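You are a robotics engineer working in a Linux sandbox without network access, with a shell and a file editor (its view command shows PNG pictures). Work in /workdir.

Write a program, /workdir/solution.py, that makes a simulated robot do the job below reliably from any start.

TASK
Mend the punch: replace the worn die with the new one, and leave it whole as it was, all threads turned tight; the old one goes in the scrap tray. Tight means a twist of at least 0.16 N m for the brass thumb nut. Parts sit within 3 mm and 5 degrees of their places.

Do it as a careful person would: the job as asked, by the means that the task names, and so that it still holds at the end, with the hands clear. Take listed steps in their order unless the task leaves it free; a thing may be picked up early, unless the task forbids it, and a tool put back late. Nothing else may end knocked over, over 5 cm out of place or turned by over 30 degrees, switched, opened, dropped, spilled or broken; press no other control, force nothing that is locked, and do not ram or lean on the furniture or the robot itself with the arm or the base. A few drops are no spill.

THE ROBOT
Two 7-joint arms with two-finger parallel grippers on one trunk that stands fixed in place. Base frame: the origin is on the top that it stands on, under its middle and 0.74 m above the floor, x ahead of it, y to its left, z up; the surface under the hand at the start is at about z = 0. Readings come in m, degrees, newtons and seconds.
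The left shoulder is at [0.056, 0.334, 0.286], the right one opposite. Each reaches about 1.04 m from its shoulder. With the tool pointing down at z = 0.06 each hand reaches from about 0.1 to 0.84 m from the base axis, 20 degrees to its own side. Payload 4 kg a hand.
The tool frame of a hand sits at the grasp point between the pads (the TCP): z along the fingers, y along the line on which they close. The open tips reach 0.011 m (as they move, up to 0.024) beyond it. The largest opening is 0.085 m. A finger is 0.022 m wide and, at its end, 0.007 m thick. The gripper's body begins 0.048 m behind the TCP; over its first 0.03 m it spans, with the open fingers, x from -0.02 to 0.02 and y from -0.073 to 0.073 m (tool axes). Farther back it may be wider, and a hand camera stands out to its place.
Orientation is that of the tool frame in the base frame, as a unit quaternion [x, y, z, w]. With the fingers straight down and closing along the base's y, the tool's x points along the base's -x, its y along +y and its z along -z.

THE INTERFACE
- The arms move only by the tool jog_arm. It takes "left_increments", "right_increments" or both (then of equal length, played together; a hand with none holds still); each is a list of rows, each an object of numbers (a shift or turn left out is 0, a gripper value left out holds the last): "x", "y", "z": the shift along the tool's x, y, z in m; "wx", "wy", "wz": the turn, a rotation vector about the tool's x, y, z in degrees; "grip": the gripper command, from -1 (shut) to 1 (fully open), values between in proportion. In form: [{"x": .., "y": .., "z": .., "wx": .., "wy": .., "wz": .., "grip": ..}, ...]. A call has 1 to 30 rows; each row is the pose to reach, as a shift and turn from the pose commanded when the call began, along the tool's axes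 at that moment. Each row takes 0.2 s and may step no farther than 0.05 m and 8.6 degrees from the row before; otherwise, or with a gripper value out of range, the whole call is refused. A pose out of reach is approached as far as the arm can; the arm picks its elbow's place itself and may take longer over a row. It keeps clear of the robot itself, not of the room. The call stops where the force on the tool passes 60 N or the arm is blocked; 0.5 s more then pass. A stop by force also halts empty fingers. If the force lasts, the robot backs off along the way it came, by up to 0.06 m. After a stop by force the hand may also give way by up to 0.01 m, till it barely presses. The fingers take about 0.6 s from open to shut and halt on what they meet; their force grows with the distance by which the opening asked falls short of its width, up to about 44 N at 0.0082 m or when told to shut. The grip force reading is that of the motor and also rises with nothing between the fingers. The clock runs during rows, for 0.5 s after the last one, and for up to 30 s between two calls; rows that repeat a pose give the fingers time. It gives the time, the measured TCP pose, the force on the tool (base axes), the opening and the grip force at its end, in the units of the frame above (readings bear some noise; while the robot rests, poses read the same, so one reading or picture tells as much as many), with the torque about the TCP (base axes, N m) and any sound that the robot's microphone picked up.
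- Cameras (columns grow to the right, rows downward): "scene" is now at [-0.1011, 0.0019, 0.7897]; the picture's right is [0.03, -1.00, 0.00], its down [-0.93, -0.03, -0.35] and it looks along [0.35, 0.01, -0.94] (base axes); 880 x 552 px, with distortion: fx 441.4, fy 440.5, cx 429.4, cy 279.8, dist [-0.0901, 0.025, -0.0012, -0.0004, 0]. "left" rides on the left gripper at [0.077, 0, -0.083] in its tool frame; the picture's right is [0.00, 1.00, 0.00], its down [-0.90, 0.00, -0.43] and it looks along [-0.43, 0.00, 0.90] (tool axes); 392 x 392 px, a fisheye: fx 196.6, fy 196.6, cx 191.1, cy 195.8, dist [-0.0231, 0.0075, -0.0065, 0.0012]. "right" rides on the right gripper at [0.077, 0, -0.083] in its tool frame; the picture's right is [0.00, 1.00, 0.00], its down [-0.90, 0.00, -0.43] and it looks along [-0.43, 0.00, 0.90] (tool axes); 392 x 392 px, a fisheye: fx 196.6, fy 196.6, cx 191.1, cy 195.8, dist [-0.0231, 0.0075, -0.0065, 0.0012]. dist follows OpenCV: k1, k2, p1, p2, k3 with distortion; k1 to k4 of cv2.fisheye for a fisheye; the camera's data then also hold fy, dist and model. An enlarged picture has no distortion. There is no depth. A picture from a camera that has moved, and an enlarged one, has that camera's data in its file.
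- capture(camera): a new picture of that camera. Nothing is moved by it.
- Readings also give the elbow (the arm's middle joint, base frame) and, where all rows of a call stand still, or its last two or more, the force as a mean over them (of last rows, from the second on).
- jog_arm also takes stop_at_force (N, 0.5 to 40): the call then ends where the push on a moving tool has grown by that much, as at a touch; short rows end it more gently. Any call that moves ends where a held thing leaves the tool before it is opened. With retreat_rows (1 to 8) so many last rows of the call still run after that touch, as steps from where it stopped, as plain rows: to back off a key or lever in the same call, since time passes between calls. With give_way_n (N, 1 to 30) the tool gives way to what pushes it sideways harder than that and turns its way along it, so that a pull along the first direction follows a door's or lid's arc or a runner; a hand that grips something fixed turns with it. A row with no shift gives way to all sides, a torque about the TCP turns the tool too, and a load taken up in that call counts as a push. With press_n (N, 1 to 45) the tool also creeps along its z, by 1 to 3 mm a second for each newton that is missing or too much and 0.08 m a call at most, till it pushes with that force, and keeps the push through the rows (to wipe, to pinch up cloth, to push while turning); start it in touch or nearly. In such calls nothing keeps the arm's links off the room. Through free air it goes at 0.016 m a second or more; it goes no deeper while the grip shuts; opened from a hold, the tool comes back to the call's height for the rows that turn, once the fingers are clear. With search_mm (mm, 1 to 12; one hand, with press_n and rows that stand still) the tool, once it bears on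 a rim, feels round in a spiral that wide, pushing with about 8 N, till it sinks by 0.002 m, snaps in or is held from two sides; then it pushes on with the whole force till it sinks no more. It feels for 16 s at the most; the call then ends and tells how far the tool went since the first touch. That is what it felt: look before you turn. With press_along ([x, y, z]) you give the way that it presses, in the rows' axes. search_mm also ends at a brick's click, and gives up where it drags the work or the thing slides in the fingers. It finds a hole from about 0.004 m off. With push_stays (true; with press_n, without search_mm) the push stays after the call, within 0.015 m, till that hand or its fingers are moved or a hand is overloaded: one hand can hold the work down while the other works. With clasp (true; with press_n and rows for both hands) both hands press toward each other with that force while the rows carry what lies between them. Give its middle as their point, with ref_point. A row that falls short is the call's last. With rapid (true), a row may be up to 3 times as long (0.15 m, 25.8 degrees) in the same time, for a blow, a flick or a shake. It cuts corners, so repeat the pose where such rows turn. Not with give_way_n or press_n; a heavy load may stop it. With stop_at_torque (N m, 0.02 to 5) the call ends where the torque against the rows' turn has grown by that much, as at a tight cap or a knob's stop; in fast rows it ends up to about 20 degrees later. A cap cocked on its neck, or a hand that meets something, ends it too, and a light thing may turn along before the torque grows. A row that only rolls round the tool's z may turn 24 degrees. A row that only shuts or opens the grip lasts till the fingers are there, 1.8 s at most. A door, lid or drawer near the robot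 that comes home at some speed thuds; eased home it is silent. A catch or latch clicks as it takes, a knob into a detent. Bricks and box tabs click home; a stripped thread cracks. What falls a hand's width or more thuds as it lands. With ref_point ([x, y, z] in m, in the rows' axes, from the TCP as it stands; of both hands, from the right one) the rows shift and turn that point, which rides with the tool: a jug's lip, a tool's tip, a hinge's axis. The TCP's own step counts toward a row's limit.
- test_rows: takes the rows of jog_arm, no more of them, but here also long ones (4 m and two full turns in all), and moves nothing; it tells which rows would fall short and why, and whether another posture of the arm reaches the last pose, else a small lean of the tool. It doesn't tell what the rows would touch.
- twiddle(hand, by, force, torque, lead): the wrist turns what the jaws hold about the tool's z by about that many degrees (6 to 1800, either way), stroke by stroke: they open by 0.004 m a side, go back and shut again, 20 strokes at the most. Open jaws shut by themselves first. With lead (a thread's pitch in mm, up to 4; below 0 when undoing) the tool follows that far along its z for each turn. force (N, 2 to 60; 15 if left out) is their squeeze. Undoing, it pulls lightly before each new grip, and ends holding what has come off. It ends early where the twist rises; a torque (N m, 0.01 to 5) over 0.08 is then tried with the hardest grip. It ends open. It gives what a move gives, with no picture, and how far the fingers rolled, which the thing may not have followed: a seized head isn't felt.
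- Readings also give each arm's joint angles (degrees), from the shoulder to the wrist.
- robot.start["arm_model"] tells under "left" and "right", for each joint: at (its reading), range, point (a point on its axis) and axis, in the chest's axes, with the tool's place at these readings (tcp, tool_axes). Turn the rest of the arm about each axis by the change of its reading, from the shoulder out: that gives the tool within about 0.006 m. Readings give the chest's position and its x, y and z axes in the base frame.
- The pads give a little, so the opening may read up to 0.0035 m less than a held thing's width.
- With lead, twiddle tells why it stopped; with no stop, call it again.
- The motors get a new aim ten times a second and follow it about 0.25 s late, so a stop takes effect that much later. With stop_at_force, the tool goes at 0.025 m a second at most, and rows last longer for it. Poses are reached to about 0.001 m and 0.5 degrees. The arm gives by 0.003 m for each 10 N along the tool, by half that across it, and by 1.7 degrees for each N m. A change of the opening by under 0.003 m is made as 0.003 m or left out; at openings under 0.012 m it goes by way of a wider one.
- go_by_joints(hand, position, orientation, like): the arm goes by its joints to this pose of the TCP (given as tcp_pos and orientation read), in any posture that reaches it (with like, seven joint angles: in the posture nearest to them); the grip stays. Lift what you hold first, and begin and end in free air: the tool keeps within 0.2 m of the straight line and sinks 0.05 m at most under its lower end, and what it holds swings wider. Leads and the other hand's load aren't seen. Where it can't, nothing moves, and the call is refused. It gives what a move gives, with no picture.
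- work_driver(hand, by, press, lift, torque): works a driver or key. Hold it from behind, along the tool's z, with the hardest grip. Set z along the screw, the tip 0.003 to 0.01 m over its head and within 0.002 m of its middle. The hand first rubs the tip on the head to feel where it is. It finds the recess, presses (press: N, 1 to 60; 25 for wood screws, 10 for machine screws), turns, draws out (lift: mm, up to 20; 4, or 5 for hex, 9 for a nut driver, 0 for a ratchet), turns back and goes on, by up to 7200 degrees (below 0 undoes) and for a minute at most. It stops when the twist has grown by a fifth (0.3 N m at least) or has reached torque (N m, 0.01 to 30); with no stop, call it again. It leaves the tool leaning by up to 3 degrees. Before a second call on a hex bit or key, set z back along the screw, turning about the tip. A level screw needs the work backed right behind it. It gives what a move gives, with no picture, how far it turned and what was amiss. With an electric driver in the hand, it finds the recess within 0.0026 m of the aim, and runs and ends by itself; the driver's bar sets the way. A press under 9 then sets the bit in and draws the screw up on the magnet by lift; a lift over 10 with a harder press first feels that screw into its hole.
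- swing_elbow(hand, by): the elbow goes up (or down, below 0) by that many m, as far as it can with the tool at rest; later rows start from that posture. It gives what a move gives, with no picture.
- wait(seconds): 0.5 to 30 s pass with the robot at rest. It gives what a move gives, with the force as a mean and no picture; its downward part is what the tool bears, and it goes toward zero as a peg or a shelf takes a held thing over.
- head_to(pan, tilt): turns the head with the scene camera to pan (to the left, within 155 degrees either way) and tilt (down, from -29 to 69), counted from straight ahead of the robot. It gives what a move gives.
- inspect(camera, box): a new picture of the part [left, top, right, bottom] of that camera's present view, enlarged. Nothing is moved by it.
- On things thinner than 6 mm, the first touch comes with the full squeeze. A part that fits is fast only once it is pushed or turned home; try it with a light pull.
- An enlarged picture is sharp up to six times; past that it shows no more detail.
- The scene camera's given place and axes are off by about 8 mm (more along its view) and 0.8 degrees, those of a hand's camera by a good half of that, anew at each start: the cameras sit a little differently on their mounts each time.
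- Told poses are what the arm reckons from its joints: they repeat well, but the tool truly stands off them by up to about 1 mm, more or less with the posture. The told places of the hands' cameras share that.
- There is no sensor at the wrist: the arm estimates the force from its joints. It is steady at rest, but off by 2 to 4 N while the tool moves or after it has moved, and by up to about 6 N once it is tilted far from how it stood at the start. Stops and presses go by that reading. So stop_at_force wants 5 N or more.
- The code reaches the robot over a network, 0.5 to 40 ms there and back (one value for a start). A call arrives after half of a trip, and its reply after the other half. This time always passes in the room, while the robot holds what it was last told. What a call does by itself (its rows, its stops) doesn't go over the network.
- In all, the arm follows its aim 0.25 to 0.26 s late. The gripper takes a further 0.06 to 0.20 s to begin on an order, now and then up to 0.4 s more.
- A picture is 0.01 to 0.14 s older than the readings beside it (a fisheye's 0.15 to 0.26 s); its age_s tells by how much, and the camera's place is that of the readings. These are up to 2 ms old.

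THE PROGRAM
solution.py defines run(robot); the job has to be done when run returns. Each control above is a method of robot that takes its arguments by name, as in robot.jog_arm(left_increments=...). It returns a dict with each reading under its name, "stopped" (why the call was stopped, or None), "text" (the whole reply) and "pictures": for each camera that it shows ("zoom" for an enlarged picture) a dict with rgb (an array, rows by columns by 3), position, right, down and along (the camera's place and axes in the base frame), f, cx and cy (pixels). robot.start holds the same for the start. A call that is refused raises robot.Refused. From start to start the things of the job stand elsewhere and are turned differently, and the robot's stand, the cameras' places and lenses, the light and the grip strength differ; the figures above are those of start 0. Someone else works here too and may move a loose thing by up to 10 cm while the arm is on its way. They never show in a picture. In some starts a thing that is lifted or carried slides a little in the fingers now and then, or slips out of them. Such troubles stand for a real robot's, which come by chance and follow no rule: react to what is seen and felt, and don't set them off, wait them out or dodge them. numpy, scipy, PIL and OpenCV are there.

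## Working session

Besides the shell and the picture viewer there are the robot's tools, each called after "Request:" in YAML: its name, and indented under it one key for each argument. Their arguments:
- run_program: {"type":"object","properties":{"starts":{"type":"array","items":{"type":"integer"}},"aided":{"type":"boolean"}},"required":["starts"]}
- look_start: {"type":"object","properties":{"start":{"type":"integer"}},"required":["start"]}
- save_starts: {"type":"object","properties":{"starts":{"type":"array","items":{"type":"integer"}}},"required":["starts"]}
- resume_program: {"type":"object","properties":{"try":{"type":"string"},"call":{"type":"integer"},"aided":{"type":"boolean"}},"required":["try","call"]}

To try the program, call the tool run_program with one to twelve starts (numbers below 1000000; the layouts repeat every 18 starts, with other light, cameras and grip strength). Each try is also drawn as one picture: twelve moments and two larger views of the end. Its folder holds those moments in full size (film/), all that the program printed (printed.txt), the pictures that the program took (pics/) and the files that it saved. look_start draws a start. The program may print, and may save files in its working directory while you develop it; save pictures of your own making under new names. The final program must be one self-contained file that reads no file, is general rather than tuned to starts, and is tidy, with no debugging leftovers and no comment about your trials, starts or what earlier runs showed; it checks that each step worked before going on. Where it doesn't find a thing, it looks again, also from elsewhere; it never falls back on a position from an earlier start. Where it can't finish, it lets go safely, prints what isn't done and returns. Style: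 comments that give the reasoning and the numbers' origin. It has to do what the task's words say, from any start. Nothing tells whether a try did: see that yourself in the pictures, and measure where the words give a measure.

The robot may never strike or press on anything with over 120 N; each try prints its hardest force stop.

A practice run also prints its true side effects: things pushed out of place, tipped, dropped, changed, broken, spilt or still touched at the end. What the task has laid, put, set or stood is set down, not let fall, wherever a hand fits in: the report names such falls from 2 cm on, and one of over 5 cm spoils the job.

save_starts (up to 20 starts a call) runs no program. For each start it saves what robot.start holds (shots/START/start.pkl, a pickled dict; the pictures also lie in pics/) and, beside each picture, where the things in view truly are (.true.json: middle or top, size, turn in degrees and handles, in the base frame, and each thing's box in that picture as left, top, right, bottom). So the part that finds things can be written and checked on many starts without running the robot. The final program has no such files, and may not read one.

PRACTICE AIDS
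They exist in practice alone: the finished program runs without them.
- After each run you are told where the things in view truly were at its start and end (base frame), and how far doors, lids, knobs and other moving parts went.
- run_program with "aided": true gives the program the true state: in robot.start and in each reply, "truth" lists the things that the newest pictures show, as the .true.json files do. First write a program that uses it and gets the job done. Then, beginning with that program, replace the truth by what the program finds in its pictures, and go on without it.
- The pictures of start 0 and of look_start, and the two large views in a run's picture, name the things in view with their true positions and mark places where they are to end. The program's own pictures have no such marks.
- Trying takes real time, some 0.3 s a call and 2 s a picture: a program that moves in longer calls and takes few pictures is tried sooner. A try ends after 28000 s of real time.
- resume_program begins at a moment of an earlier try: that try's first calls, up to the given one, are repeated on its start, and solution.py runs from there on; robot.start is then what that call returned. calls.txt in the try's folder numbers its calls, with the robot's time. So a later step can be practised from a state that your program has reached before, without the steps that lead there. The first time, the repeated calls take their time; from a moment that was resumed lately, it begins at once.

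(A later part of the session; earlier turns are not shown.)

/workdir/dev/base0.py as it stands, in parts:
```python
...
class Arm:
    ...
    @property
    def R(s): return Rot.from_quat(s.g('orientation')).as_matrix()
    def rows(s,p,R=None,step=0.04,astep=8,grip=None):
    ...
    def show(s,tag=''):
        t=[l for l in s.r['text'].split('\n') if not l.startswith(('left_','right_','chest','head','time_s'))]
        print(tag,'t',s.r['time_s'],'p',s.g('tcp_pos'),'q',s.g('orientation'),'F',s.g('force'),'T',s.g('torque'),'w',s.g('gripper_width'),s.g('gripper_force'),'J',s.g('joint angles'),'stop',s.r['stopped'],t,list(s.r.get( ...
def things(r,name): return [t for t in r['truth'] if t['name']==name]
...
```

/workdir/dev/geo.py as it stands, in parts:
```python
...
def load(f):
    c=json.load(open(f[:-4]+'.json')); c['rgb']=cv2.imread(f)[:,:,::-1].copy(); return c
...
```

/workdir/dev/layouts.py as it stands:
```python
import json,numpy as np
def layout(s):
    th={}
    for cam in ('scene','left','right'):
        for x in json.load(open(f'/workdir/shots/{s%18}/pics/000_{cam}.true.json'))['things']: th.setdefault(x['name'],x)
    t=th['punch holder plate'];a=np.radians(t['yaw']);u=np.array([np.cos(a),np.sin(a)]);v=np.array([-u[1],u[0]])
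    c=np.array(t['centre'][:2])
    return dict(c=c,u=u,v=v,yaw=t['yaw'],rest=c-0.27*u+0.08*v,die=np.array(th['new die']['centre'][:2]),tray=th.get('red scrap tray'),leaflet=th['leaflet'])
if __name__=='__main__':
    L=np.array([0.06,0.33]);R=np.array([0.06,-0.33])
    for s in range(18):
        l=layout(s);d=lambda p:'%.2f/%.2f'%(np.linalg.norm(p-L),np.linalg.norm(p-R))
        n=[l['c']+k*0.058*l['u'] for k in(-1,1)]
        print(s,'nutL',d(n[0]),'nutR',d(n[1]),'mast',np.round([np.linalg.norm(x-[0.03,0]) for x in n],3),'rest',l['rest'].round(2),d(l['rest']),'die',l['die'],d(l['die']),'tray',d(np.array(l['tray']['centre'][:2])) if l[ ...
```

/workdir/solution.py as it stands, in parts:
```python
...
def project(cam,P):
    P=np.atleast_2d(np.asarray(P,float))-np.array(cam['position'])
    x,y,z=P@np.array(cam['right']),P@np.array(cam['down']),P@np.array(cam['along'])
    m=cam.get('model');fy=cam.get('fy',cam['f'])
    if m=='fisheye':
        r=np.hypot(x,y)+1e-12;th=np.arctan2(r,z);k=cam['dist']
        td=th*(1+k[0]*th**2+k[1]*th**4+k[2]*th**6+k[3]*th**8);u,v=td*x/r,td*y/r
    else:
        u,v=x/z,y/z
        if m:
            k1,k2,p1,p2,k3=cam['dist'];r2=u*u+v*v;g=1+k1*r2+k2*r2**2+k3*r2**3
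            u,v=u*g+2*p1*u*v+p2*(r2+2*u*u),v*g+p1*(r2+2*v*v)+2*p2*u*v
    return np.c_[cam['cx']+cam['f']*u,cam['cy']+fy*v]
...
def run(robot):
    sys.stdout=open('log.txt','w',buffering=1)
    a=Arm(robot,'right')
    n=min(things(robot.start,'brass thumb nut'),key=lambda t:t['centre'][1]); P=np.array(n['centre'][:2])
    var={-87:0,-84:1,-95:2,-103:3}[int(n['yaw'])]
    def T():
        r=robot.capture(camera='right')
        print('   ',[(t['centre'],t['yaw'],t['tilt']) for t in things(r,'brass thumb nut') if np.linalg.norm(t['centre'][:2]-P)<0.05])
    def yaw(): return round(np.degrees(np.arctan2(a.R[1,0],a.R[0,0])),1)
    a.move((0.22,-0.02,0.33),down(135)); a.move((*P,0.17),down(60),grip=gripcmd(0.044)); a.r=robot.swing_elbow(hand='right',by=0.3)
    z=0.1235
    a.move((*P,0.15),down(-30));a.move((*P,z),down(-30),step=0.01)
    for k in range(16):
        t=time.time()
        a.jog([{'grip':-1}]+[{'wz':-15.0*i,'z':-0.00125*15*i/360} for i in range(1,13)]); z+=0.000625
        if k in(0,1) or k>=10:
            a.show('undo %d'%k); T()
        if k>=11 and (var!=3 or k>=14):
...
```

View /tmp/m.png

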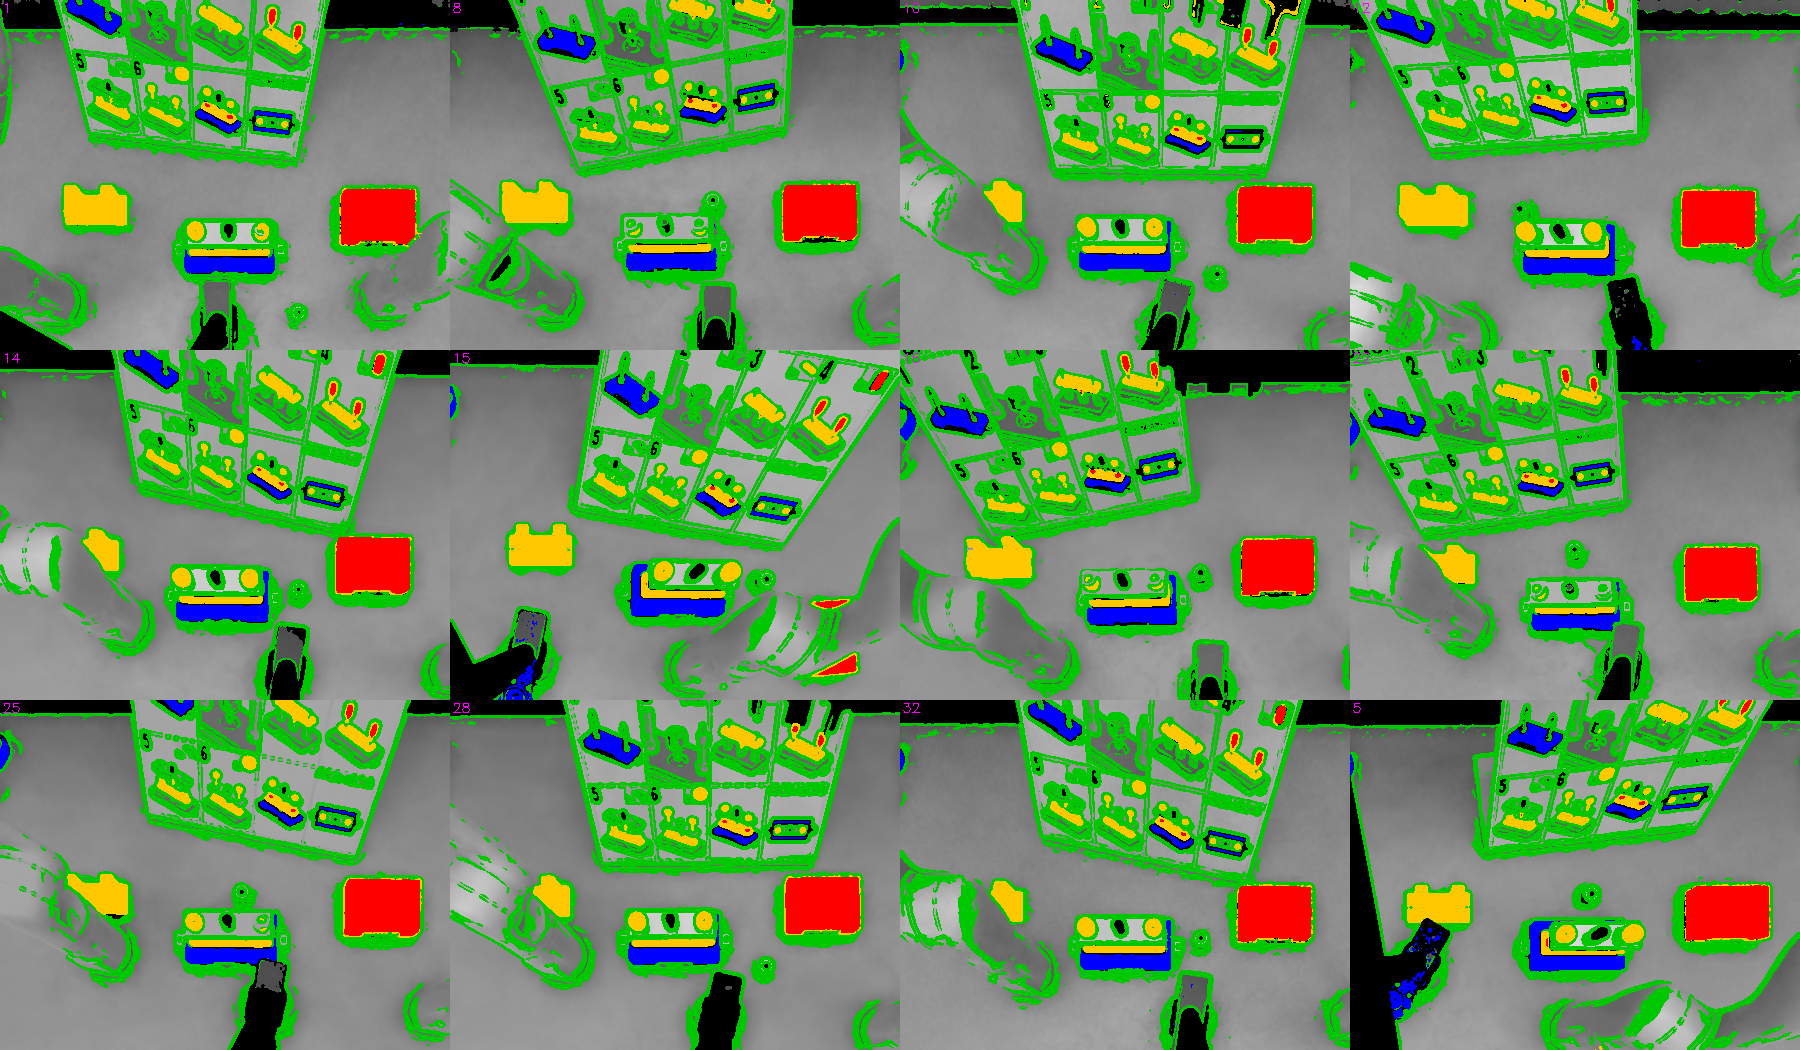

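```bash
cd /workdir && cat > src/a_things.py <<'E'
"""Mend the punch: swap its worn die for the new one and build it up again.

The punch is a stack on two posts: die, stripper plate, two springs, holder plate and
two thumb nuts. One arm takes the stack down, parks the parts, changes the die and
builds the stack up in the leaflet's order. The other arm only helps where the first
does not reach. Sizes are those of the parts; every place comes from the pictures.

Lengths are in m, angles in degrees and places in the robot's base frame.
"""
from collections import namedtuple
from dataclasses import dataclass, replace
from itertools import product

import cv2
import numpy as np
from scipy import ndimage
from scipy.optimize import least_squares
from scipy.spatial.transform import Rotation


class Trouble(Exception):
    """A step did not work; it may be worth another try."""


class Lost(Trouble):
    """A part is not in the fingers, or not where it was left."""


def wrap(angle, period=360):
    return (angle + period / 2) % period - period / 2


def heading(vector):
    return np.degrees(np.arctan2(vector[..., 1], vector[..., 0]))


def toward(angle):
    """The level unit vector with this heading."""
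    angle = np.radians(angle)
    return np.stack([np.cos(angle), np.sin(angle), np.zeros_like(angle)], -1)


def apart(a, b):
    """The distance between two places, seen from above."""
    return np.linalg.norm(a[..., :2] - b[..., :2], axis=-1)


# ------------------------------------------------------------------------- things

# An upright block or pin in a thing's own frame: u along it, v across it, z up.
Solid = namedtuple("Solid", "u v half_u half_v radius low high colour")


def block(length, width, low, high, colour=None, u=0.0, v=0.0):
    return Solid(u, v, length / 2, width / 2, 0.0, low, high, colour)


def pin(diameter, low, high, colour=None, u=0.0):
    return Solid(u, 0.0, 0.0, 0.0, diameter / 2, low, high, colour)


@dataclass(frozen=True)
class Kind:
    solids: tuple         # the first is the main body
    margin: float = 0.003  # room that a hand leaves round it
    bores: tuple = ()     # (u, diameter) of the holes in the body's top
    seat: float = 0.0     # height of the body's underside in the whole punch
    tips: float = 0.0     # height of the finger tips over that underside in a grip

    @property
    def body(self):
        return self.solids[0]

    @property
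    def round(self):
        return self.body.radius > 0

    @property
    def width(self):
        return 2 * (self.body.half_v + self.body.radius)

    @property
    def extent(self):
        return max(np.hypot(abs(s.u) + s.half_u, abs(s.v) + s.half_v) + s.radius for s in self.solids)


# Sizes as measured on the parts. The finger tips stay 1.5 mm or more over whatever
# a part rests on; the die sits 8 mm deep in its pocket, so they stay higher there.
POSTS = (-0.058, 0.058)
STUD_TOP = 0.110
NUT = Kind((pin(0.030, 0, 0.017, "brass"),), bores=((0, 0.0085),), seat=0.096, tips=0.0035)
SPRING = Kind((pin(0.030, 0, 0.032, "red"),), bores=((0, 0.017),), seat=0.047, tips=0.009)
NEW_DIE = Kind((pin(0.032, 0, 0.020, "steel"),), bores=((0, 0.013),), seat=0.016, tips=0.010)
WORN_DIE = replace(NEW_DIE, solids=(pin(0.032, 0, 0.020, "amber"),))
STRIPPER = Kind((block(0.156, 0.044, 0, 0.010, "amber"),),
                bores=tuple((u, 0.017) for u in POSTS), seat=0.037, tips=0.0015)
HOLDER = Kind((block(0.156, 0.048, 0, 0.016, "steel"), pin(0.020, 0.016, 0.044, "dark"),
               pin(0.012, -0.038, 0)),
              bores=tuple((u, 0.017) for u in POSTS), seat=0.079, tips=-0.004)
BASE = Kind((block(0.180, 0.093, 0, 0.024, "blue"), block(0.226, 0.030, 0, 0.004),
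             *(pin(0.016, 0.024, 0.096, u=u) for u in POSTS),
             *(pin(0.008, 0.096, STUD_TOP, u=u) for u in POSTS)))
REST_TOP = 0.045
REST = Kind((block(0.130, 0.060, 0, 0.004, "amber"),
             *(block(0.023, 0.060, 0.004, REST_TOP, "amber", u=u) for u in (-0.035, 0.035))), 0.006)
TRAY = Kind((block(0.140, 0.100, 0, 0.005, "red"),
             *(block(0.005, 0.100, 0.005, 0.032, "red", u=u) for u in (-0.0675, 0.0675)),
             *(block(0.140, 0.005, 0.005, 0.032, "red", v=v) for v in (-0.0475, 0.0475))), 0.008)

# The robot's own fixed parts: the head's mast with its foot, and an arm's pedestal.
MAST = Kind((block(0.175, 0.060, 0, 0.8, u=-0.0625), block(0.072, 0.050, 0, 0.115, u=0.036),
             pin(0.110, 0, 0.015, u=-0.030)), 0.010)
PEDESTAL = Kind((pin(0.092, 0, 0.34),), 0.020)

# The stack from the bottom up, as the leaflet lists it: name, kind and place along the base.
STACK = (("worn die", WORN_DIE, 0.0), ("stripper plate", STRIPPER, 0.0),
         *(("spring", SPRING, u) for u in POSTS), ("holder plate", HOLDER, 0.0),
         *(("thumb nut", NUT, u) for u in POSTS))
WHOLE_PUNCH = Kind(BASE.solids[:1] + tuple(
    s._replace(u=u, low=s.low + kind.seat, high=s.high + kind.seat)
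    for _, kind, u in STACK[1:] for s in kind.solids if s.colour))


@dataclass(eq=False)
class Thing:
    name: str
    kind: Kind
    foot: np.ndarray      # the middle of its body's underside
    yaw: float = 0.0      # the heading of its u axis

    def at(self, u=0.0, v=0.0, z=0.0):
        """Base-frame points for coordinates in the thing's own frame."""
        u, v, z = (np.asarray(c, float)[..., None] for c in (u, v, z))
        return self.foot + u * toward(self.yaw) + v * toward(self.yaw + 90) + z * [0, 0, 1]

    @property
    def top(self):
        return self.at(z=self.kind.body.high)

    def outline(self, solid, z):
        if solid.radius:
            u, v = solid.radius * toward(np.arange(0, 360, 20))[:, :2].T
        else:
            u, v = solid.half_u * np.array([1, 1, -1, -1]), solid.half_v * np.array([1, -1, -1, 1])
        return self.at(solid.u + u, solid.v + v, z)

    def beside(self, solid, points):
        """How far the points lie outside one of its solids, seen from above."""
        offset = points[..., :2] - self.at(solid.u, solid.v)[:2]
        u = np.abs(offset @ toward(self.yaw)[:2]) - solid.half_u
        v = np.abs(offset @ toward(self.yaw + 90)[:2]) - solid.half_v
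        return np.where((u > 0) & (v > 0), np.hypot(u, v), np.maximum(u, v)) - solid.radius
E
cat > src/b_vision.py <<'E'


# ------------------------------------------------------------------------- seeing

class Grid:
    """A level square of points; rows run along the base's x, columns along its y."""

    def __init__(self, middle, half, step):
        self.count = int(np.ceil(half / step))
        self.middle, self.step = np.array(middle, float), step
        self.shape = (2 * self.count + 1,) * 2

    def point(self, row, column):
        cells = np.stack([row - self.count, column - self.count, np.zeros_like(row)], -1)
        return self.middle + self.step * cells

    def points(self):
        return self.point(*np.indices(self.shape))

    def cell(self, points):
        return (points[..., :2] - self.middle[:2]) / self.step + self.count

    def read(self, image, points):
        cell = np.clip(np.rint(self.cell(points)).astype(int), 0, 2 * self.count)
        return image[cell[..., 0], cell[..., 1]]


class View:
    """A picture with its camera. Colours are given as shares of the bench's own grey,
    which takes out the camera's brightness and colour cast."""

    def __init__(self, picture, spheres):
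        self.picture, self.spheres = picture, spheres
        self.rgb = cv2.GaussianBlur(np.asarray(picture["rgb"], np.float32), (0, 0), 0.6)
        self.grey = np.ones(3, np.float32)
        self.correct(np.zeros(6))

    def correct(self, mount):
        """Allow for the camera's true seat: a shift and a turn (rad) in its own axes."""
        told = np.column_stack([self.picture[axis] for axis in ("right", "down", "along")])
        self.eye = np.asarray(self.picture["position"]) + told @ mount[:3]
        self.axes = told @ Rotation.from_rotvec(mount[3:]).as_matrix()

    def pixels(self, points):
        lens = self.picture
        x, y, z = np.moveaxis((points - self.eye) @ self.axes, -1, 0)
        across = np.hypot(x, y) + 1e-9
        # No lens here sees 70 degrees (1.22 rad) off its axis; the lens models fold back beyond.
        angle = np.minimum(np.arctan2(across, z), 1.22)
        if lens.get("model") == "fisheye":
            scale = angle * np.polyval([*lens["dist"][::-1], 1], angle ** 2) / across
        else:
            scale = np.tan(angle) / across
        x, y = x * scale, y * scale
        if lens.get("model") == "radial":
            k1, k2, p1, p2, k3 = lens["dist"]
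            r2 = x * x + y * y
            gain = np.polyval([k3, k2, k1, 1], r2)
            x, y = (x * gain + 2 * p1 * x * y + p2 * (r2 + 2 * x * x),
                    y * gain + p1 * (r2 + 2 * y * y) + 2 * p2 * x * y)
        return np.stack([lens["cx"] + lens["f"] * x, lens["cy"] + lens.get("fy", lens["f"]) * y], -1)

    def colours(self, points):
        """The colours at a table (rows by columns) of points."""
        where = self.pixels(points).astype(np.float32)
        return cv2.remap(self.rgb, where, None, cv2.INTER_LINEAR, borderMode=cv2.BORDER_REPLICATE) / self.grey

    def shows(self, points):
        """Which points lie in the picture and are not hidden by the robot."""
        where = self.pixels(points)
        shown = ((where > 1) & (where < np.array(self.rgb.shape[1::-1]) - 2)).all(-1)
        rays = points - self.eye
        rays /= np.linalg.norm(rays, axis=-1, keepdims=True)
        if self.picture.get("model") == "fisheye":
            shown &= rays @ self.axes[:, 2] > np.cos(np.radians(58))    # its round field
        for *middle, radius in self.spheres:
            line = middle - self.eye
            if line @ line > radius ** 2:
                shown &= rays @ line < np.sqrt(line @ line - radius ** 2)
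        return shown

    def cast(self, points, z):
        """Where the lines of sight through the points meet the level z."""
        rays = points - self.eye
        return self.eye + rays * (z - self.eye[2]) / rays[..., 2:]

    def pixel_size(self, point):
        return 0.001 / np.linalg.norm(self.pixels(point + 0.001 * self.axes[:, 0]) - self.pixels(point))

    def bench_grey(self):
        """Most of what lies just ahead of the robot is bare bench."""
        points = Grid((0.2, 0, 0), 0.45, 0.01).points()[25:65]
        return np.median((self.colours(points) * self.grey)[self.shows(points)], 0)


def has_colour(colours, name):
    """Sort colours (as shares of the bench's grey) into the few that the things have."""
    red, green, blue = np.moveaxis(colours, -1, 0)
    light = colours.mean(-1)
    if name == "red":
        return np.maximum(green, blue) < 0.55 * red
    if name == "amber":     # wood, yellow paint and rust
        return (blue < 0.8 * red) & (blue < green) & (green > 0.55 * red) & (green < 1.05 * red)
    if name == "brass":     # its glare can be plain white
        return has_colour(colours, "amber") | (light > 1.05)
    if name == "blue":
        return (red < 0.85 * blue) & (light < 0.85)
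    if name == "dark":
        return light < 0.55
    return (light > 0.6) & (colours.min(-1) > 0.72 * colours.max(-1))      # bare steel


def draw(view, grid, thing):
    """How the thing looks to the view, cast on the grid: each cell's solid, counted from 1."""
    image = np.zeros(grid.shape, np.uint8)
    for number, solid in sorted(enumerate(thing.kind.solids, 1), key=lambda item: item[1].high):
        corners = np.vstack([thing.outline(solid, z) for z in (solid.low, solid.high)])
        cells = grid.cell(view.cast(corners, grid.middle[2]))[:, ::-1]
        cv2.fillConvexPoly(image, cv2.convexHull(np.rint(cells * 16).astype(np.int32)), number, shift=4)
    return image


def match_colours(view, thing, slack, yaws):
    """Slide the thing's drawing over the picture, by up to slack and at each yaw.
    Returns the best score (1: all of it in view, in the right colours) and that place."""
    kind = thing.kind
    tall = max(solid.high for solid in kind.solids)
    level = thing.at(z=tall / 2)
    small = Grid(level, kind.extent + tall / 2 + 0.01, 0.002)
    large = Grid(level, kind.extent + tall / 2 + 0.01 + slack, 0.002)
    colours, shown = view.colours(large.points()), view.shows(large.points())
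    names = np.array([None] + [solid.colour for solid in kind.solids])
    agree = {name: (shown * (2.0 * has_colour(colours, name) - 1)).astype(np.float32) for name in set(names[1:])}
    best = (-np.inf, None)
    for yaw in yaws:
        drawing = draw(view, small, replace(thing, yaw=yaw))
        scores = []
        for name, agreement in agree.items():
            stencil = (names == name)[drawing].astype(np.float32)
            area = stencil.sum()
            if name and area > 50:      # slivers tell nothing
                scores.append(cv2.matchTemplate(agreement, stencil / area, cv2.TM_CCORR))
        score = np.mean(scores, 0)
        row, column = np.unravel_index(score.argmax(), score.shape)
        if score[row, column] > best[0]:
            shift = large.point(row + small.count, column + small.count) - level
            best = (score[row, column], replace(thing, foot=thing.foot + shift, yaw=yaw))
    return best


def find_by_colour(view, thing, reach):
    """Search for a large thing within reach of its place, from patches of its main colour."""
    grid = Grid(thing.top, reach + thing.kind.extent, 0.004)
    mask = has_colour(view.colours(grid.points()), thing.kind.body.colour) & view.shows(grid.points())
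    _, _, stats, middles = cv2.connectedComponentsWithStats(mask.astype(np.uint8))
    areas = stats[1:, cv2.CC_STAT_AREA] * grid.step ** 2
    best = (-np.inf, None)
    for area, (column, row) in zip(areas, middles[1:]):
        if 0.0015 < area < 0.03:        # from a half-hidden thing up to twice the tray
            seed = replace(thing, foot=np.r_[grid.point(row, column)[:2], thing.foot[2]])
            best = max(best, match_colours(view, seed, 0.06, np.arange(0, 180, 10)), key=lambda b: b[0])
    if best[1] is None:
        return best
    return match_colours(view, best[1], 0.01, best[1].yaw + np.arange(-7, 8))


def edges(thing, eye=None):
    """Points on the edges of the body's top, with their level normals; seen from an eye,
    also those of its lower edge that face the eye."""
    body, rows = thing.kind.body, []

    def ring(u, radius, count):
        rows.extend((u + radius * c, radius * s, body.high, c, s)
                    for c, s, _ in toward(np.arange(count) * 360 / count))

    if body.radius:
        ring(0, body.radius, 60)
    for side in () if body.radius else (-1, 1):
        rows.extend((t * body.half_u, side * body.half_v, body.high, 0, side) for t in np.linspace(-0.9, 0.9, 24))
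        rows.extend((side * body.half_u, t * body.half_v, body.high, side, 0) for t in np.linspace(-0.7, 0.7, 12))
    lower = [(u, v, body.low, c, s) for u, v, _, c, s in rows]
    for u, diameter in thing.kind.bores:
        ring(u, diameter / 2, 30)
    count = len(rows)
    u, v, z, c, s = np.array(rows + lower).T
    points, normals = thing.at(u, v, z), thing.at(c, s) - thing.foot
    keep = np.arange(len(points)) < count
    if eye is not None and thing.kind is not NUT:       # a nut's rim overhangs its foot
        sight = eye - points
        keep |= (sight * normals).sum(1) > 0.2 * sight[:, 2]
    return points[keep], normals[keep]


def edge_scores(view, thing, reach, yaws):
    """How well the picture's edges run along the thing's own, for each yaw and each shift
    up to reach: 1 where all do, about 0 on clutter. Returns the shifts' grid as well."""
    step = max(view.pixel_size(thing.top), reach / 300, 0.0006)
    large, small = Grid(thing.top, reach + thing.kind.extent + 0.02, step), Grid(thing.top, thing.kind.extent + 0.02, step)
    image = cv2.GaussianBlur(np.sqrt(view.colours(large.points())), (0, 0), 0.9)
    along_x, along_y = np.gradient(image, axis=(0, 1))
    # Squaring the slopes as complex numbers doubles their angle, so light-to-dark and
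    # dark-to-light count alike. Slopes under 0.008 a cell are grain and shading.
    slope = ((along_x + 1j * along_y) ** 2).mean(-1)
    slope *= view.shows(large.points()) / (np.abs(slope) + 0.008 ** 2)
    field = np.dstack([slope.real, slope.imag]).astype(np.float32)
    scores = []
    for yaw in yaws:
        points, normals = edges(replace(thing, yaw=yaw), view.eye if reach < 0.04 else None)
        cells = np.clip(np.rint(small.cell(view.cast(points, thing.top[2]))).astype(int), 0, 2 * small.count)
        stencil = np.zeros((*small.shape, 2), np.float32)
        np.add.at(stencil, tuple(cells.T), toward(2 * heading(normals))[:, :2] / len(points))
        scores.append(cv2.matchTemplate(field, stencil, cv2.TM_CCORR))
    return np.array(scores), Grid(thing.foot, (large.count - small.count - 0.5) * step, step)


def refine(view, thing, free_height=False):
    """Fit the thing's edges to the picture's, to a fraction of a pixel.
    Returns the share of its edges that were met, and the fitted thing."""
    pixel = view.pixel_size(thing.top)
    steps = np.linspace(-1, 1, 25)
    for window in np.maximum((0.003, 0.002, 0.0012, 0.0008, 0.0008), 1.5 * pixel):
        points, normals = edges(thing, view.eye)
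        lines = points[:, None] + window * steps[:, None] * normals[:, None]
        span = max(pixel, 0.0003) * normals[:, None]
        change = np.linalg.norm(np.sqrt(view.colours(lines + span)) - np.sqrt(view.colours(lines - span)), axis=-1)
        peak = (change * (1 - 0.3 * steps ** 2)).argmax(1)
        clear = (change.max(1) > 0.04) & (peak > 0) & (peak < len(steps) - 1) & view.shows(points)
        offsets = window * steps[peak]
        # How each edge point seems to move with x, y, height and yaw (as an arc at a post).
        sight = points - view.eye
        effect = np.column_stack([normals[:, :2], (sight * normals).sum(1) / -sight[:, 2] * free_height,
                                  np.cross(points - thing.foot, normals)[:, 2] / POSTS[1]])
        weights = clear * 1.0
        for _ in range(6):
            weighted = effect.T * weights
            shift = np.linalg.solve(weighted @ effect + 1e-3 * np.eye(4), weighted @ offsets)
            misfit = offsets - effect @ shift
            weights = clear / (1 + (4 * misfit / window) ** 2) ** 2
        thing = replace(thing, foot=thing.foot + shift[:3], yaw=thing.yaw + np.degrees(shift[3] / POSTS[1]))
    return np.mean(clear & (np.abs(misfit) < max(0.0005, 0.6 * pixel))), thing


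def top_has_colour(view, thing):
    """The share of the body's top, just inside its edge, that has the body's colour."""
    body = thing.kind.body
    points = thing.top + 0.8 * (thing.outline(body, body.high) - thing.top)
    return has_colour(view.colours(points[None]), body.colour).mean()


def find_by_edges(view, thing, reach, yaws=(0,)):
    """Search for a part within reach of its place. Returns (score, part), the best first."""
    yaws = thing.yaw + np.array(yaws)
    scores, grid = edge_scores(view, thing, reach, yaws)
    score = scores.max(0)
    peaks = np.argwhere((score == ndimage.maximum_filter(score, 7)) & (score > 0.2))
    found = []
    for row, column in sorted(peaks, key=lambda cell: -score[tuple(cell)])[:8]:
        met, fitted = refine(view, replace(thing, foot=grid.point(row, column), yaw=yaws[scores[:, row, column].argmax()]))
        if top_has_colour(view, fitted) >= 0.5:
            found.append(((met + score[row, column]) / 2, fitted))
    return sorted(found, key=lambda item: -item[0])
E
cat > dev/build.sh <<'E'
#!/bin/bash
# build.sh [hooks]
cd /workdir; cat src/[a-z]_*.py > dev/core.py
if [ -n "$1" ]; then cat dev/core.py dev/$1.py > solution.py; else cp dev/core.py solution.py; fi
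E
chmod +x dev/build.sh; cat src/[a-z]_*.py > dev/core.py
cat > /tmp/t1.py <<'E'
import sys,pickle,time
sys.path.insert(0,'dev')
from core import *
from layouts import layout
np.set_printoptions(precision=3,suppress=True)
for s in range(36):
    st=pickle.load(open(f'shots/{s}/start.pkl','rb')); l=layout(s)
    v=View(st['pictures']['scene'],[]); v.grey=v.bench_grey()
    t=time.time(); o=np.array([0.25,0,0.])
    sp,p=find_by_colour(v,Thing('p',WHOLE_PUNCH,o),0.55); e=p.foot[:2]-l['c']
    sr,r=find_by_colour(v,Thing('p',REST,o),0.6)
    stt,tr=find_by_colour(v,Thing('p',TRAY,o),0.6); t1=time.time()
    d=find_by_edges(v,Thing('d',NEW_DIE,p.foot),0.45)
    print(s,'punch %.2f'%sp,e,'%.0f'%wrap(p.yaw-l['yaw'],180),'rest %.2f'%sr,r.foot[:2]-l['rest']-e,'%.0f'%wrap(r.yaw-l['yaw'],180),'tray %.2f'%stt,tr and l['tray'] and tr.foot[:2]-l['tray']['centre'][:2]-e,'die',['%.2f:%.3f'%(a,np.linalg.norm(b.foot[:2]-l['die']-e)) for a,b in d[:3]],'%.1f %.1f'%(t1-t,time.time()-t1))
E
python3 /tmp/t1.py
```

```text
0 punch 0.73 [-0.003  0.005] 1 rest 0.87 [-0.006  0.002] 1 tray 0.81 [ 0.004 -0.001] die ['0.91:0.003', '0.53:0.658', '0.50:0.285'] 0.9 0.1
1 punch 0.67 [ 0.001 -0.009] 0 rest 0.82 [-0.002 -0.003] -1 tray 0.74 None die ['0.90:0.002', '0.60:0.177', '0.56:0.213'] 0.8 0.1
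2 punch 0.70 [0.002 0.003] 0 rest 0.83 [-0.    -0.001] 0 tray 0.73 None die ['0.84:0.004', '0.64:0.336', '0.52:0.265'] 1.0 0.1
3 punch 0.68 [-0.012  0.009] 0 rest 0.75 [-0.003 -0.   ] 0 tray 0.55 [-0.002  0.007] die ['0.86:0.003', '0.62:0.297', '0.60:0.207'] 0.8 0.1
4 punch 0.67 [ 0.005 -0.005] 0 rest 0.66 [ 0.307 -0.8  ] 7 tray 0.73 [-0.005  0.003] die ['0.84:0.003', '0.67:0.102', '0.54:0.084'] 0.8 0.1
5 punch 0.78 [0.005 0.005] 0 rest 0.75 [-0.003  0.   ] 4 tray 0.84 [0.002 0.001] die ['0.96:0.001', '0.51:0.166', '0.49:0.239'] 0.8 0.1
6 punch 0.72 [ 0.014 -0.003] 0 rest 0.88 [0.001 0.002] -1 tray 0.81 [ 0.001 -0.003] die ['0.94:0.001', '0.58:0.069', '0.54:0.189'] 1.1 0.1
7 punch 0.00 [-0.063 -0.015] 58 rest 0.66 [ 0.399 -0.775] 9 tray 0.76 [0.053 0.012] die ['0.87:0.055', '0.61:0.034', '0.48:0.090'] 0.7 0.2
8 punch 0.55 [0.008 0.006] 0 rest 0.81 [-0.005  0.002] 1 tray 0.74 [-0.     0.002] die ['0.87:0.003', '0.52:0.169', '0.51:0.391'] 1.0 0.1
9 punch 0.75 [0.017 0.005] 1 rest 0.90 [-0.004  0.009] 1 tray 0.81 [ 0.002 -0.002] die ['0.94:0.002', '0.69:0.088', '0.52:0.087'] 1.2 0.1
10 punch 0.75 [ 0.006 -0.   ] 0 rest 0.72 [ 0.393 -0.771] 14 tray 0.78 [-0.006 -0.005] die ['0.88:0.004', '0.55:0.207', '0.55:0.090'] 0.8 0.1
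11 punch 0.73 [-0.002  0.01 ] -1 rest 0.83 [-0.003 -0.001] 1 tray 0.74 [-0.004  0.003] die ['0.83:0.002', '0.56:0.547', '0.54:0.150'] 1.1 0.1
12 punch 0.73 [0.001 0.011] 0 rest 0.91 [ 0.    -0.002] -1 tray 0.79 [-0.003 -0.003] die ['0.66:0.002', '0.51:0.092', '0.48:0.243'] 0.8 0.1
13 punch 0.74 [-0.001  0.02 ] 0 rest 0.92 [-0.     0.005] 0 tray 0.83 None die ['0.85:0.001', '0.52:0.347', '0.48:0.223'] 1.0 0.1
14 punch 0.73 [0.006 0.004] -1 rest 0.41 [ 0.324 -0.812] 4 tray 0.78 [-0.005 -0.005] die ['0.92:0.003', '0.54:0.158', '0.48:0.051'] 0.8 0.1
15 punch 0.75 [0.017 0.001] 0 rest 0.84 [0.003 0.002] 0 tray -inf None die ['0.93:0.003', '0.56:0.387', '0.52:0.284'] 0.9 0.1
16 punch 0.62 [-0.002 -0.013] 1 rest 0.73 [-0.005 -0.008] -1 tray 0.72 [-0.003  0.   ] die ['0.75:0.002', '0.54:0.500', '0.53:0.219'] 1.0 0.1
17 punch 0.75 [-0.009  0.001] 1 rest 0.88 [-0.001  0.003] 0 tray 0.85 [-0.001 -0.001] die ['0.90:0.004', '0.54:0.575', '0.49:0.056'] 1.0 0.1
18 punch 0.70 [-0.    -0.006] 0 rest 0.74 [-0.001  0.001] -2 tray 0.79 [-0.002 -0.004] die ['0.96:0.003', '0.73:0.345', '0.68:0.230'] 1.0 0.2
19 punch 0.67 [0.013 0.001] 0 rest 0.83 [-0.    -0.001] 0 tray 0.74 None die ['0.81:0.001', '0.54:0.213', '0.54:0.129'] 1.0 0.1
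20 punch 0.78 [0.015 0.008] -1 rest 0.90 [0.004 0.005] -1 tray 0.85 None die ['0.93:0.005', '0.54:0.473', '0.50:0.052'] 1.0 0.1
21 punch 0.74 [ 0.003 -0.013] 0 rest 0.86 [-0.001 -0.002] -1 tray 0.70 [ 0.002 -0.001] die ['0.89:0.002', '0.51:0.587', '0.51:0.147'] 1.1 0.1
22 punch 0.49 [-0.01  -0.006] 1 rest 0.65 [ 0.3   -0.787] 8 tray 0.66 [-0.007  0.005] die ['0.83:0.006', '0.55:0.112', '0.53:0.088'] 1.0 0.1
23 punch 0.72 [-0.015  0.022] 0 rest 0.63 [ 0.606 -0.611] 7 tray 0.75 [-0.006  0.006] die ['0.94:0.002', '0.54:0.447', '0.53:0.166'] 0.8 0.1
24 punch 0.72 [ 0.003 -0.004] 0 rest 0.84 [-0.002 -0.   ] -1 tray 0.81 [-0.    -0.001] die ['0.90:0.002', '0.64:0.230', '0.56:0.316'] 0.9 0.1
25 punch 0.70 [ 0.021 -0.01 ] -1 rest 0.60 [ 0.362 -0.803] 9 tray 0.81 [ 0.001 -0.003] die ['0.90:0.001', '0.53:0.067', '0.51:0.061'] 1.0 0.1
26 punch 0.72 [-0.004 -0.007] 0 rest 0.77 [-0.002 -0.007] -3 tray 0.72 [-0.004  0.003] die ['0.79:0.002', '0.63:0.253', '0.54:0.377'] 1.1 0.1
27 punch 0.74 [-0.004 -0.012] -1 rest 0.84 [-0.004 -0.002] 0 tray 0.75 [-0.004 -0.001] die ['0.87:0.003', '0.55:0.446', '0.54:0.090'] 1.1 0.1
28 punch 0.70 [0.02  0.004] 1 rest 0.57 [ 0.405 -0.765] 8 tray 0.77 [-0.002 -0.001] die ['0.90:0.002', '0.55:0.206', '0.54:0.269'] 1.0 0.1
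29 punch 0.76 [0.012 0.009] 0 rest 0.92 [0.    0.004] -1 tray 0.84 [-0.003 -0.004] die ['0.97:0.004', '0.52:0.149'] 0.9 0.1
30 punch 0.69 [-0.005  0.01 ] -1 rest 0.86 [0.003 0.003] -1 tray 0.80 [-0.    -0.003] die ['0.84:0.001', '0.66:0.045', '0.50:0.091'] 1.0 0.1
31 punch 0.74 [ 0.008 -0.002] 0 rest 0.62 [-0.001 -0.002] -4 tray 0.78 None die ['0.84:0.003', '0.50:0.281', '0.44:0.341'] 1.1 0.1
32 punch 0.70 [ 0.007 -0.001] 1 rest 0.61 [ 0.327 -0.802] 7 tray 0.74 [-0.001 -0.   ] die ['0.84:0.001', '0.52:0.157', '0.50:0.367'] 1.0 0.1
33 punch 0.72 [-0.004 -0.009] 0 rest 0.78 [-0.002 -0.004] 1 tray -0.61 [-0.069  0.002] die ['0.92:0.005', '0.49:0.371', '0.48:0.181'] 1.1 0.1
34 punch 0.65 [ 0.016 -0.009] -1 rest 0.74 [ 0.002 -0.007] -1 tray 0.71 [-0.014  0.001] die ['0.77:0.007', '0.73:0.091', '0.57:0.503'] 1.0 0.1
35 punch 0.70 [0.009 0.004] 0 rest 0.79 [-0.    -0.004] 0 tray 0.80 [0.001 0.002] die ['0.79:0.003', '0.62:0.319', '0.59:0.560'] 1.1 0.1
```

```bash
cd /workdir && cat > /tmp/t2.py <<'E'
import sys,pickle,time,json
sys.path.insert(0,'dev')
from core import *
from layouts import layout
np.set_printoptions(precision=2,suppress=True,linewidth=200)
acc={}
for s in range(36):
    st=pickle.load(open(f'shots/{s}/start.pkl','rb')); l=layout(s)
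    v=View(st['pictures']['scene'],[]); v.grey=v.bench_grey()
    sp,p=match_colours(v,Thing('p',WHOLE_PUNCH,np.r_[l['c'],0]),0.03,[l['yaw']])
    def stat(name,t,nums):
        g=Grid(t.foot,0.2,0.002); d=draw(v,g,t); m=cv2.erode(np.isin(d,nums).astype(np.uint8),np.ones((3,3)))>0
        c=v.colours(g.points())[m]
        acc.setdefault(name,[]).append(np.r_[np.percentile(c[:,2]/c[:,0],[10,50,90]),np.percentile(c[:,1]/c[:,0],[10,50,90]),np.percentile(c.mean(1),[10,50,90])])
    stat('base',p,[1]); stat('strip',p,[2]); stat('holder',p,[5]); stat('knob',p,[6]); stat('nut',p,[7,8])
    if s==7: print(sp,acc['base'][-1])
    sr,r=match_colours(v,Thing('p',REST,np.r_[l['rest'],0]),0.03,[l['yaw']])
    if sr>0.6: stat('rest',r,[1,2,3])
    g=Grid(p.at(0.57,0.33,0.04),0.1,0.002); c=v.colours(g.points()); m=has_colour(c,'amber')&v.shows(g.points())&(c.mean(2)>0.4); c=c[cv2.erode(m.astype(np.uint8),np.ones((5,5)))>0]
    if len(c)>100: acc.setdefault('ear',[]).append(np.r_[np.percentile(c[:,2]/c[:,0],[10,50,90]),np.percentile(c[:,1]/c[:,0],[10,50,90]),np.percentile(c.mean(1),[10,50,90])])
for k,a in acc.items(): print(k,'b/r, g/r, light'); print(np.min(a,0),np.max(a,0),sep='\n')
E
python3 /tmp/t2.py
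```

```text
0.71879846 [1.22 1.39 1.48 1.07 1.16 1.21 0.4  0.52 0.65]
base b/r, g/r, light
[1.17 1.3  1.36 1.05 1.11 1.15 0.34 0.48 0.6 ]
[1.35 1.48 1.58 1.13 1.21 1.26 0.45 0.59 0.72]
strip b/r, g/r, light
[0.22 0.29 0.39 0.72 0.75 0.78 0.36 0.41 0.55]
[0.44 0.48 0.61 0.78 0.8  0.84 0.56 0.62 0.7 ]
holder b/r, g/r, light
[0.95 0.97 1.01 0.93 0.94 0.97 0.74 1.14 1.14]
[1.05 1.1  1.13 1.   1.07 1.1  1.16 1.51 1.61]
knob b/r, g/r, light
[0.98 1.01 1.04 0.92 0.95 0.97 0.29 0.35 0.53]
[1.04 1.12 1.15 0.98 1.   1.02 0.51 0.57 1.11]
nut b/r, g/r, light
[0.37 0.41 0.63 0.76 0.78 0.84 0.78 0.94 1.06]
[0.85 0.97 1.03 0.94 0.99 1.01 1.07 1.34 1.41]
rest b/r, g/r, light
[0.49 0.58 0.65 0.74 0.79 0.82 0.54 0.76 1.05]
[0.62 0.66 0.84 0.8  0.83 0.97 0.76 0.95 1.27]
ear b/r, g/r, light
[0.32 0.36 0.47 0.81 0.82 0.84 0.57 0.65 0.85]
[0.36 0.47 0.66 0.83 0.89 0.99 0.75 1.02 1.2 ]
```

```bash
cd /workdir && python3 - <<'E'
import re
p='src/b_vision.py'; s=open(p).read()
old=s[s.index("    _, _, stats, middles = cv2.connectedComponentsWithStats"):s.index("    if best[1] is None:")]
new='''    share = cv2.GaussianBlur(mask.astype(np.float32), (0, 0), 0.015 / grid.step)
    peaks = np.argwhere((share == ndimage.maximum_filter(share, 21)) & (share > 0.3))
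    best = (-np.inf, None)
    for cell in sorted(peaks, key=lambda cell: -share[tuple(cell)])[:10]:
        seed = replace(thing, foot=np.r_[grid.point(*cell)[:2], thing.foot[2]])
        best = max(best, match_colours(view, seed, 0.08, np.arange(0, 180, 10)), key=lambda b: b[0])
'''
s=s.replace(old,new)
s=s.replace('''    if name == "amber":     # wood, yellow paint and rust
''','''    if name == "amber":     # yellow paint and rust
''').replace('''    if name == "brass":''','''    if name == "wood":      # paler than paint
        return has_colour(colours, "amber") & (blue > 0.5 * red)
    if name == "brass":''').replace("(red < 0.85 * blue)","(red < 0.82 * blue)")
open(p,'w').write(s)
p='src/a_things.py'; s=open(p).read()
s=s.replace('0, 0.004, "amber"','0, 0.004, "wood"').replace('REST_TOP, "amber"','REST_TOP, "wood"')
open(p,'w').write(s)
E
cat > src/c_arm.py <<'E'


# ------------------------------------------------------------------------- arms

# A hand's pose is (x, y, z, yaw, lean): the TCP, the heading of the camera's side, and
# the lean about the closing line, by which the fingers point toward the camera's side.

UPPER_ARM, FOREARM, WRIST = 0.4208, 0.3143, 0.3095      # from the robot's arm model
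WIDE_OPEN = 0.085
FINGER_HALF_WIDTH = 0.011


def tool_axes(pose):
    """The tool's x, y and z, as the columns of a matrix."""
    lean = np.radians(pose[..., 4:5])
    ahead, up = toward(pose[..., 3]), np.array([0, 0, 1.0])
    return np.stack([np.cos(lean) * ahead + np.sin(lean) * up, toward(pose[..., 3] - 90),
                     np.sin(lean) * ahead - np.cos(lean) * up], -1)


def raised(pose, by):
    return pose + np.array([0, 0, by, 0, 0])


def tip_depth(opening):
    """How far the finger tips stand beyond the TCP: they swing outward as they shut."""
    return np.interp(opening, (0.030, 0.045, 0.060, 0.085), (0.0236, 0.022, 0.019, 0.011))


def grip_value(opening):
    return float(np.clip(2 * opening / WIDE_OPEN - 1, -1, 1))


def hand_balls(opening, shut=None):
    """The hand as balls (x, y, z, radius in tool axes), while it goes from opening to shut."""
    tip, jaw = tip_depth(opening if shut is None else shut), opening / 2
    balls = [(0, 0, z, 0.045) for z in (-0.12, -0.17, -0.22, -0.27, -0.31)]     # palm and wrist
    balls += [(0, y, -0.066, 0.02) for y in np.linspace(-0.054, 0.054, 5)]      # linkage
    balls += [(-0.04, 0, -0.125, 0.022), (0.05, 0, -0.17, 0.04)]                # boxes on the wrist
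    balls += [(0.077, 0, -0.087, 0.022)]                                        # camera
    for side in (-1, 1):
        balls.append((0, side * (jaw + 0.016), tip - 0.052, 0.016))             # knuckle
        for x in (-0.006, 0.006):                                               # pad
            balls += [(x, side * (jaw + radius - 0.0015), tip - back, radius)
                      for back, radius in ((0.005, 0.005), (0.016, 0.0055), (0.030, 0.008))]
    return np.array(balls)


def placed(balls, pose):
    """The balls' middles in the base frame, for one pose or many."""
    return pose[..., None, :3] + balls[:, :3] @ np.swapaxes(tool_axes(pose), -1, -2)


class Rig:
    """The robot, with its newest readings."""

    def __init__(self, robot):
        self.robot, self.readings = robot, dict(robot.start)
        self.arms = [Arm(self, "left"), Arm(self, "right")]

    def call(self, control, **arguments):
        reply = getattr(self.robot, control)(**arguments)
        self.readings.update(reply)
        return reply

    def view(self, picture):
        """A view that knows which parts of the picture the robot itself fills."""
        mast = np.linspace((0.045, 0, 0.085, 0.04), (-0.03, 0, 0.03, 0.06), 4)
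        column = np.linspace((-0.01, 0, 0.12, 0.04), (-0.15, 0, 0.6, 0.04), 16)
        return View(picture, np.vstack([mast, column] + [arm.balls() for arm in self.arms]))

    def scene_view(self, pan):
        self.call("head_to", pan=float(pan), tilt=69.0)
        self.call("wait", seconds=0.5)
        view = self.view(self.call("capture", camera="scene")["pictures"]["scene"])
        view.grey = view.bench_grey()
        return view


class Arm:
    def __init__(self, rig, side):
        self.rig, self.side = rig, side
        start = rig.robot.start
        self.shoulder = np.r_[start["arm_model"][side]["point"][0][:2], 0] + start["chest position"]
        self.parked = False
        self.mount = None       # how its camera is off its told place, once that is measured
        self.grey = None        # the bench's colour in its camera
        self.forget_aim()
        self.first_view, self.first_frame = View(start["pictures"][side], ()), self.frame()

    def read(self, name):
        return np.array(self.rig.readings[f"{self.side}_{name}"], float)

    @property
    def opening(self):
        return float(self.read("gripper_width"))

    def frame(self):
        return self.read("tcp_pos"), Rotation.from_quat(self.read("orientation")).as_matrix()

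    @property
    def pose(self):
        """The pose last commanded."""
        place, axes = self.aim
        return np.r_[place, heading(axes[:, 1]) + 90, np.degrees(np.arcsin(axes[2, 0]))]

    def balls(self):
        joints = [self.shoulder * (1, 1, 0), self.shoulder, self.read("elbow"), self.wrist(self.pose)]
        links = [np.linspace(np.r_[a, radius], np.r_[b, radius], 10)
                 for a, b, radius in zip(joints, joints[1:], (0.06, 0.075, 0.06))]
        hand = hand_balls(self.opening)
        return np.vstack(links + [np.c_[placed(hand, self.pose), hand[:, 3]]])

    # --- what the arm can reach

    def wrist(self, pose):
        return pose[..., :3] - WRIST * tool_axes(pose)[..., 2]

    def roll(self, pose):
        """About what the last joint has to turn, with the elbow up."""
        return wrap(pose[..., 3] - heading(pose[..., :3] - self.shoulder))

    def spare_reach(self, pose):
        """How far the wrist stays inside the shell that the elbow's range (2 to 145 degrees)
        allows, and outside the zone over the shoulder where the arm would have to whip round."""
        line = self.wrist(pose) - self.shoulder
        distance = np.linalg.norm(line, axis=-1)
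        return np.minimum.reduce([distance - 0.243, 0.735 - distance, np.hypot(line[..., 0], line[..., 1]) - 0.17])

    def strain(self, pose):
        """A cost that rises toward the ends of reach and roll, and is infinite at them."""
        spare, roll = self.spare_reach(pose), np.abs(self.roll(pose))
        cost = (np.maximum(0.06 - spare, 0) / 0.04) ** 2 + (roll / 130) ** 4
        return np.where((spare > 0.012) & (roll < 140), cost, np.inf)

    # --- moving

    def forget_aim(self):
        self.aim, self.sightings = self.frame(), 1

    def jog(self, rows, free=False, **options):
        """Run rows and keep track of the commanded pose, from which the next rows count.
        Each call lands about 0.6 mm off it, so readings taken in free air are averaged in."""
        reply = self.rig.call("jog_arm", **{f"{self.side}_increments": rows}, **options)
        place, axes = self.aim
        shift = axes @ [rows[-1].get(key, 0) for key in ("x", "y", "z")]
        turn = Rotation.from_rotvec([rows[-1].get(key, 0) for key in ("wx", "wy", "wz")], degrees=True)
        place, axes = place + shift, axes @ turn.as_matrix()
        told_place, told_axes = self.frame()
        twist = Rotation.from_matrix(axes.T @ told_axes).as_rotvec()
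        short = np.linalg.norm(told_place - place) > 0.004 or np.linalg.norm(twist) > np.radians(3)
        if reply["stopped"] or "out of reach" in reply["text"] or (free and short):
            self.forget_aim()
            return False
        if free:
            self.sightings += 1
            place = place + (told_place - place) / self.sightings
            axes = axes @ Rotation.from_rotvec(twist / self.sightings).as_matrix()
        self.aim = (place, axes)
        return True

    def rows(self, poses):
        place, axes = self.aim
        rows, last = [], np.zeros(3)
        for pose in poses:
            turn = Rotation.from_matrix(axes.T @ tool_axes(pose)).as_rotvec(degrees=True)
            if np.linalg.norm(turn - last) > 180:       # keep a roll going past half a turn
                turn *= 1 - 360 / np.linalg.norm(turn)
            last = turn
            values = np.r_[axes.T @ (pose[:3] - place), turn]
            rows.append(dict(zip(("x", "y", "z", "wx", "wy", "wz"), map(float, values))))
        return rows

    def follow(self, poses, free=True, **options):
        """Go through the poses, one a row. Returns whether the hand got to the last."""
        return all(self.jog(self.rows(poses[i:i + 30]), free, **options) for i in range(0, len(poses), 30))

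    def line(self, goal, step=0.02, **options):
        """Go straight to a pose near by, by step a row."""
        start = self.pose
        change = goal - start
        change[3] = wrap(change[3])
        count = int(max(np.linalg.norm(change[:3]) / step, np.linalg.norm(change[3:]) / 7)) + 1
        return self.follow(np.linspace(start, start + change, count + 1)[1:], **options)

    def can_follow(self, poses):
        """Ask the robot itself, which also knows its own body. It takes 30 rows."""
        picked = poses[np.unique(np.linspace(0, len(poses) - 1, 30).round().astype(int))]
        try:
            reply = self.rig.robot.test_rows(**{f"{self.side}_increments": self.rows(picked)})
        except self.rig.robot.Refused:
            return False
        return "fall short" not in reply["text"]

    def set_grip(self, opening):
        self.jog([{"grip": grip_value(opening)}])

    def raise_elbow(self):
        """Rolling the hand lets the elbow wander; up, it is clear of the room and the mast."""
        line = self.wrist(self.pose) - self.shoulder
        sideways = np.cross(line, (0, 0, 1))
        bend = np.cross(line, self.read("elbow") - self.shoulder)
        if sideways @ bend < np.cos(np.radians(30)) * np.linalg.norm(sideways) * np.linalg.norm(bend):
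            self.rig.call("swing_elbow", hand=self.side, by=0.3)
            self.forget_aim()

    # --- looking

    def look(self, points=None):
        """A picture from the hand's camera; with points, enlarged to just take them in."""
        self.rig.call("wait", seconds=0.5)      # its pictures are up to 0.26 s old
        if points is None:
            picture = self.rig.call("capture", camera=self.side)["pictures"][self.side]
        else:
            # The camera rides on the hand, so the first picture tells where they will show.
            (place, axes), (first_place, first_axes) = self.frame(), self.first_frame
            self.first_view.correct(np.zeros(6) if self.mount is None else self.mount)
            where = self.first_view.pixels(first_place + (points - place) @ axes @ first_axes.T)
            size = len(self.first_view.rgb)
            half = min(np.ptp(where, axis=0).max(), size - 2) / 2
            middle = np.clip((where.min(0) + where.max(0)) / 2, half, size - 1 - half)
            box = [int(value) for value in np.r_[middle - half, middle + half]]
            picture = self.rig.call("inspect", camera=self.side, box=box)["pictures"]["zoom"]
        view = self.rig.view(picture)
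        if self.mount is not None:
            view.correct(self.mount)
        if self.grey is None:
            self.grey = view.bench_grey()
        view.grey = self.grey
        return view
E
```

```text
(no output)
```

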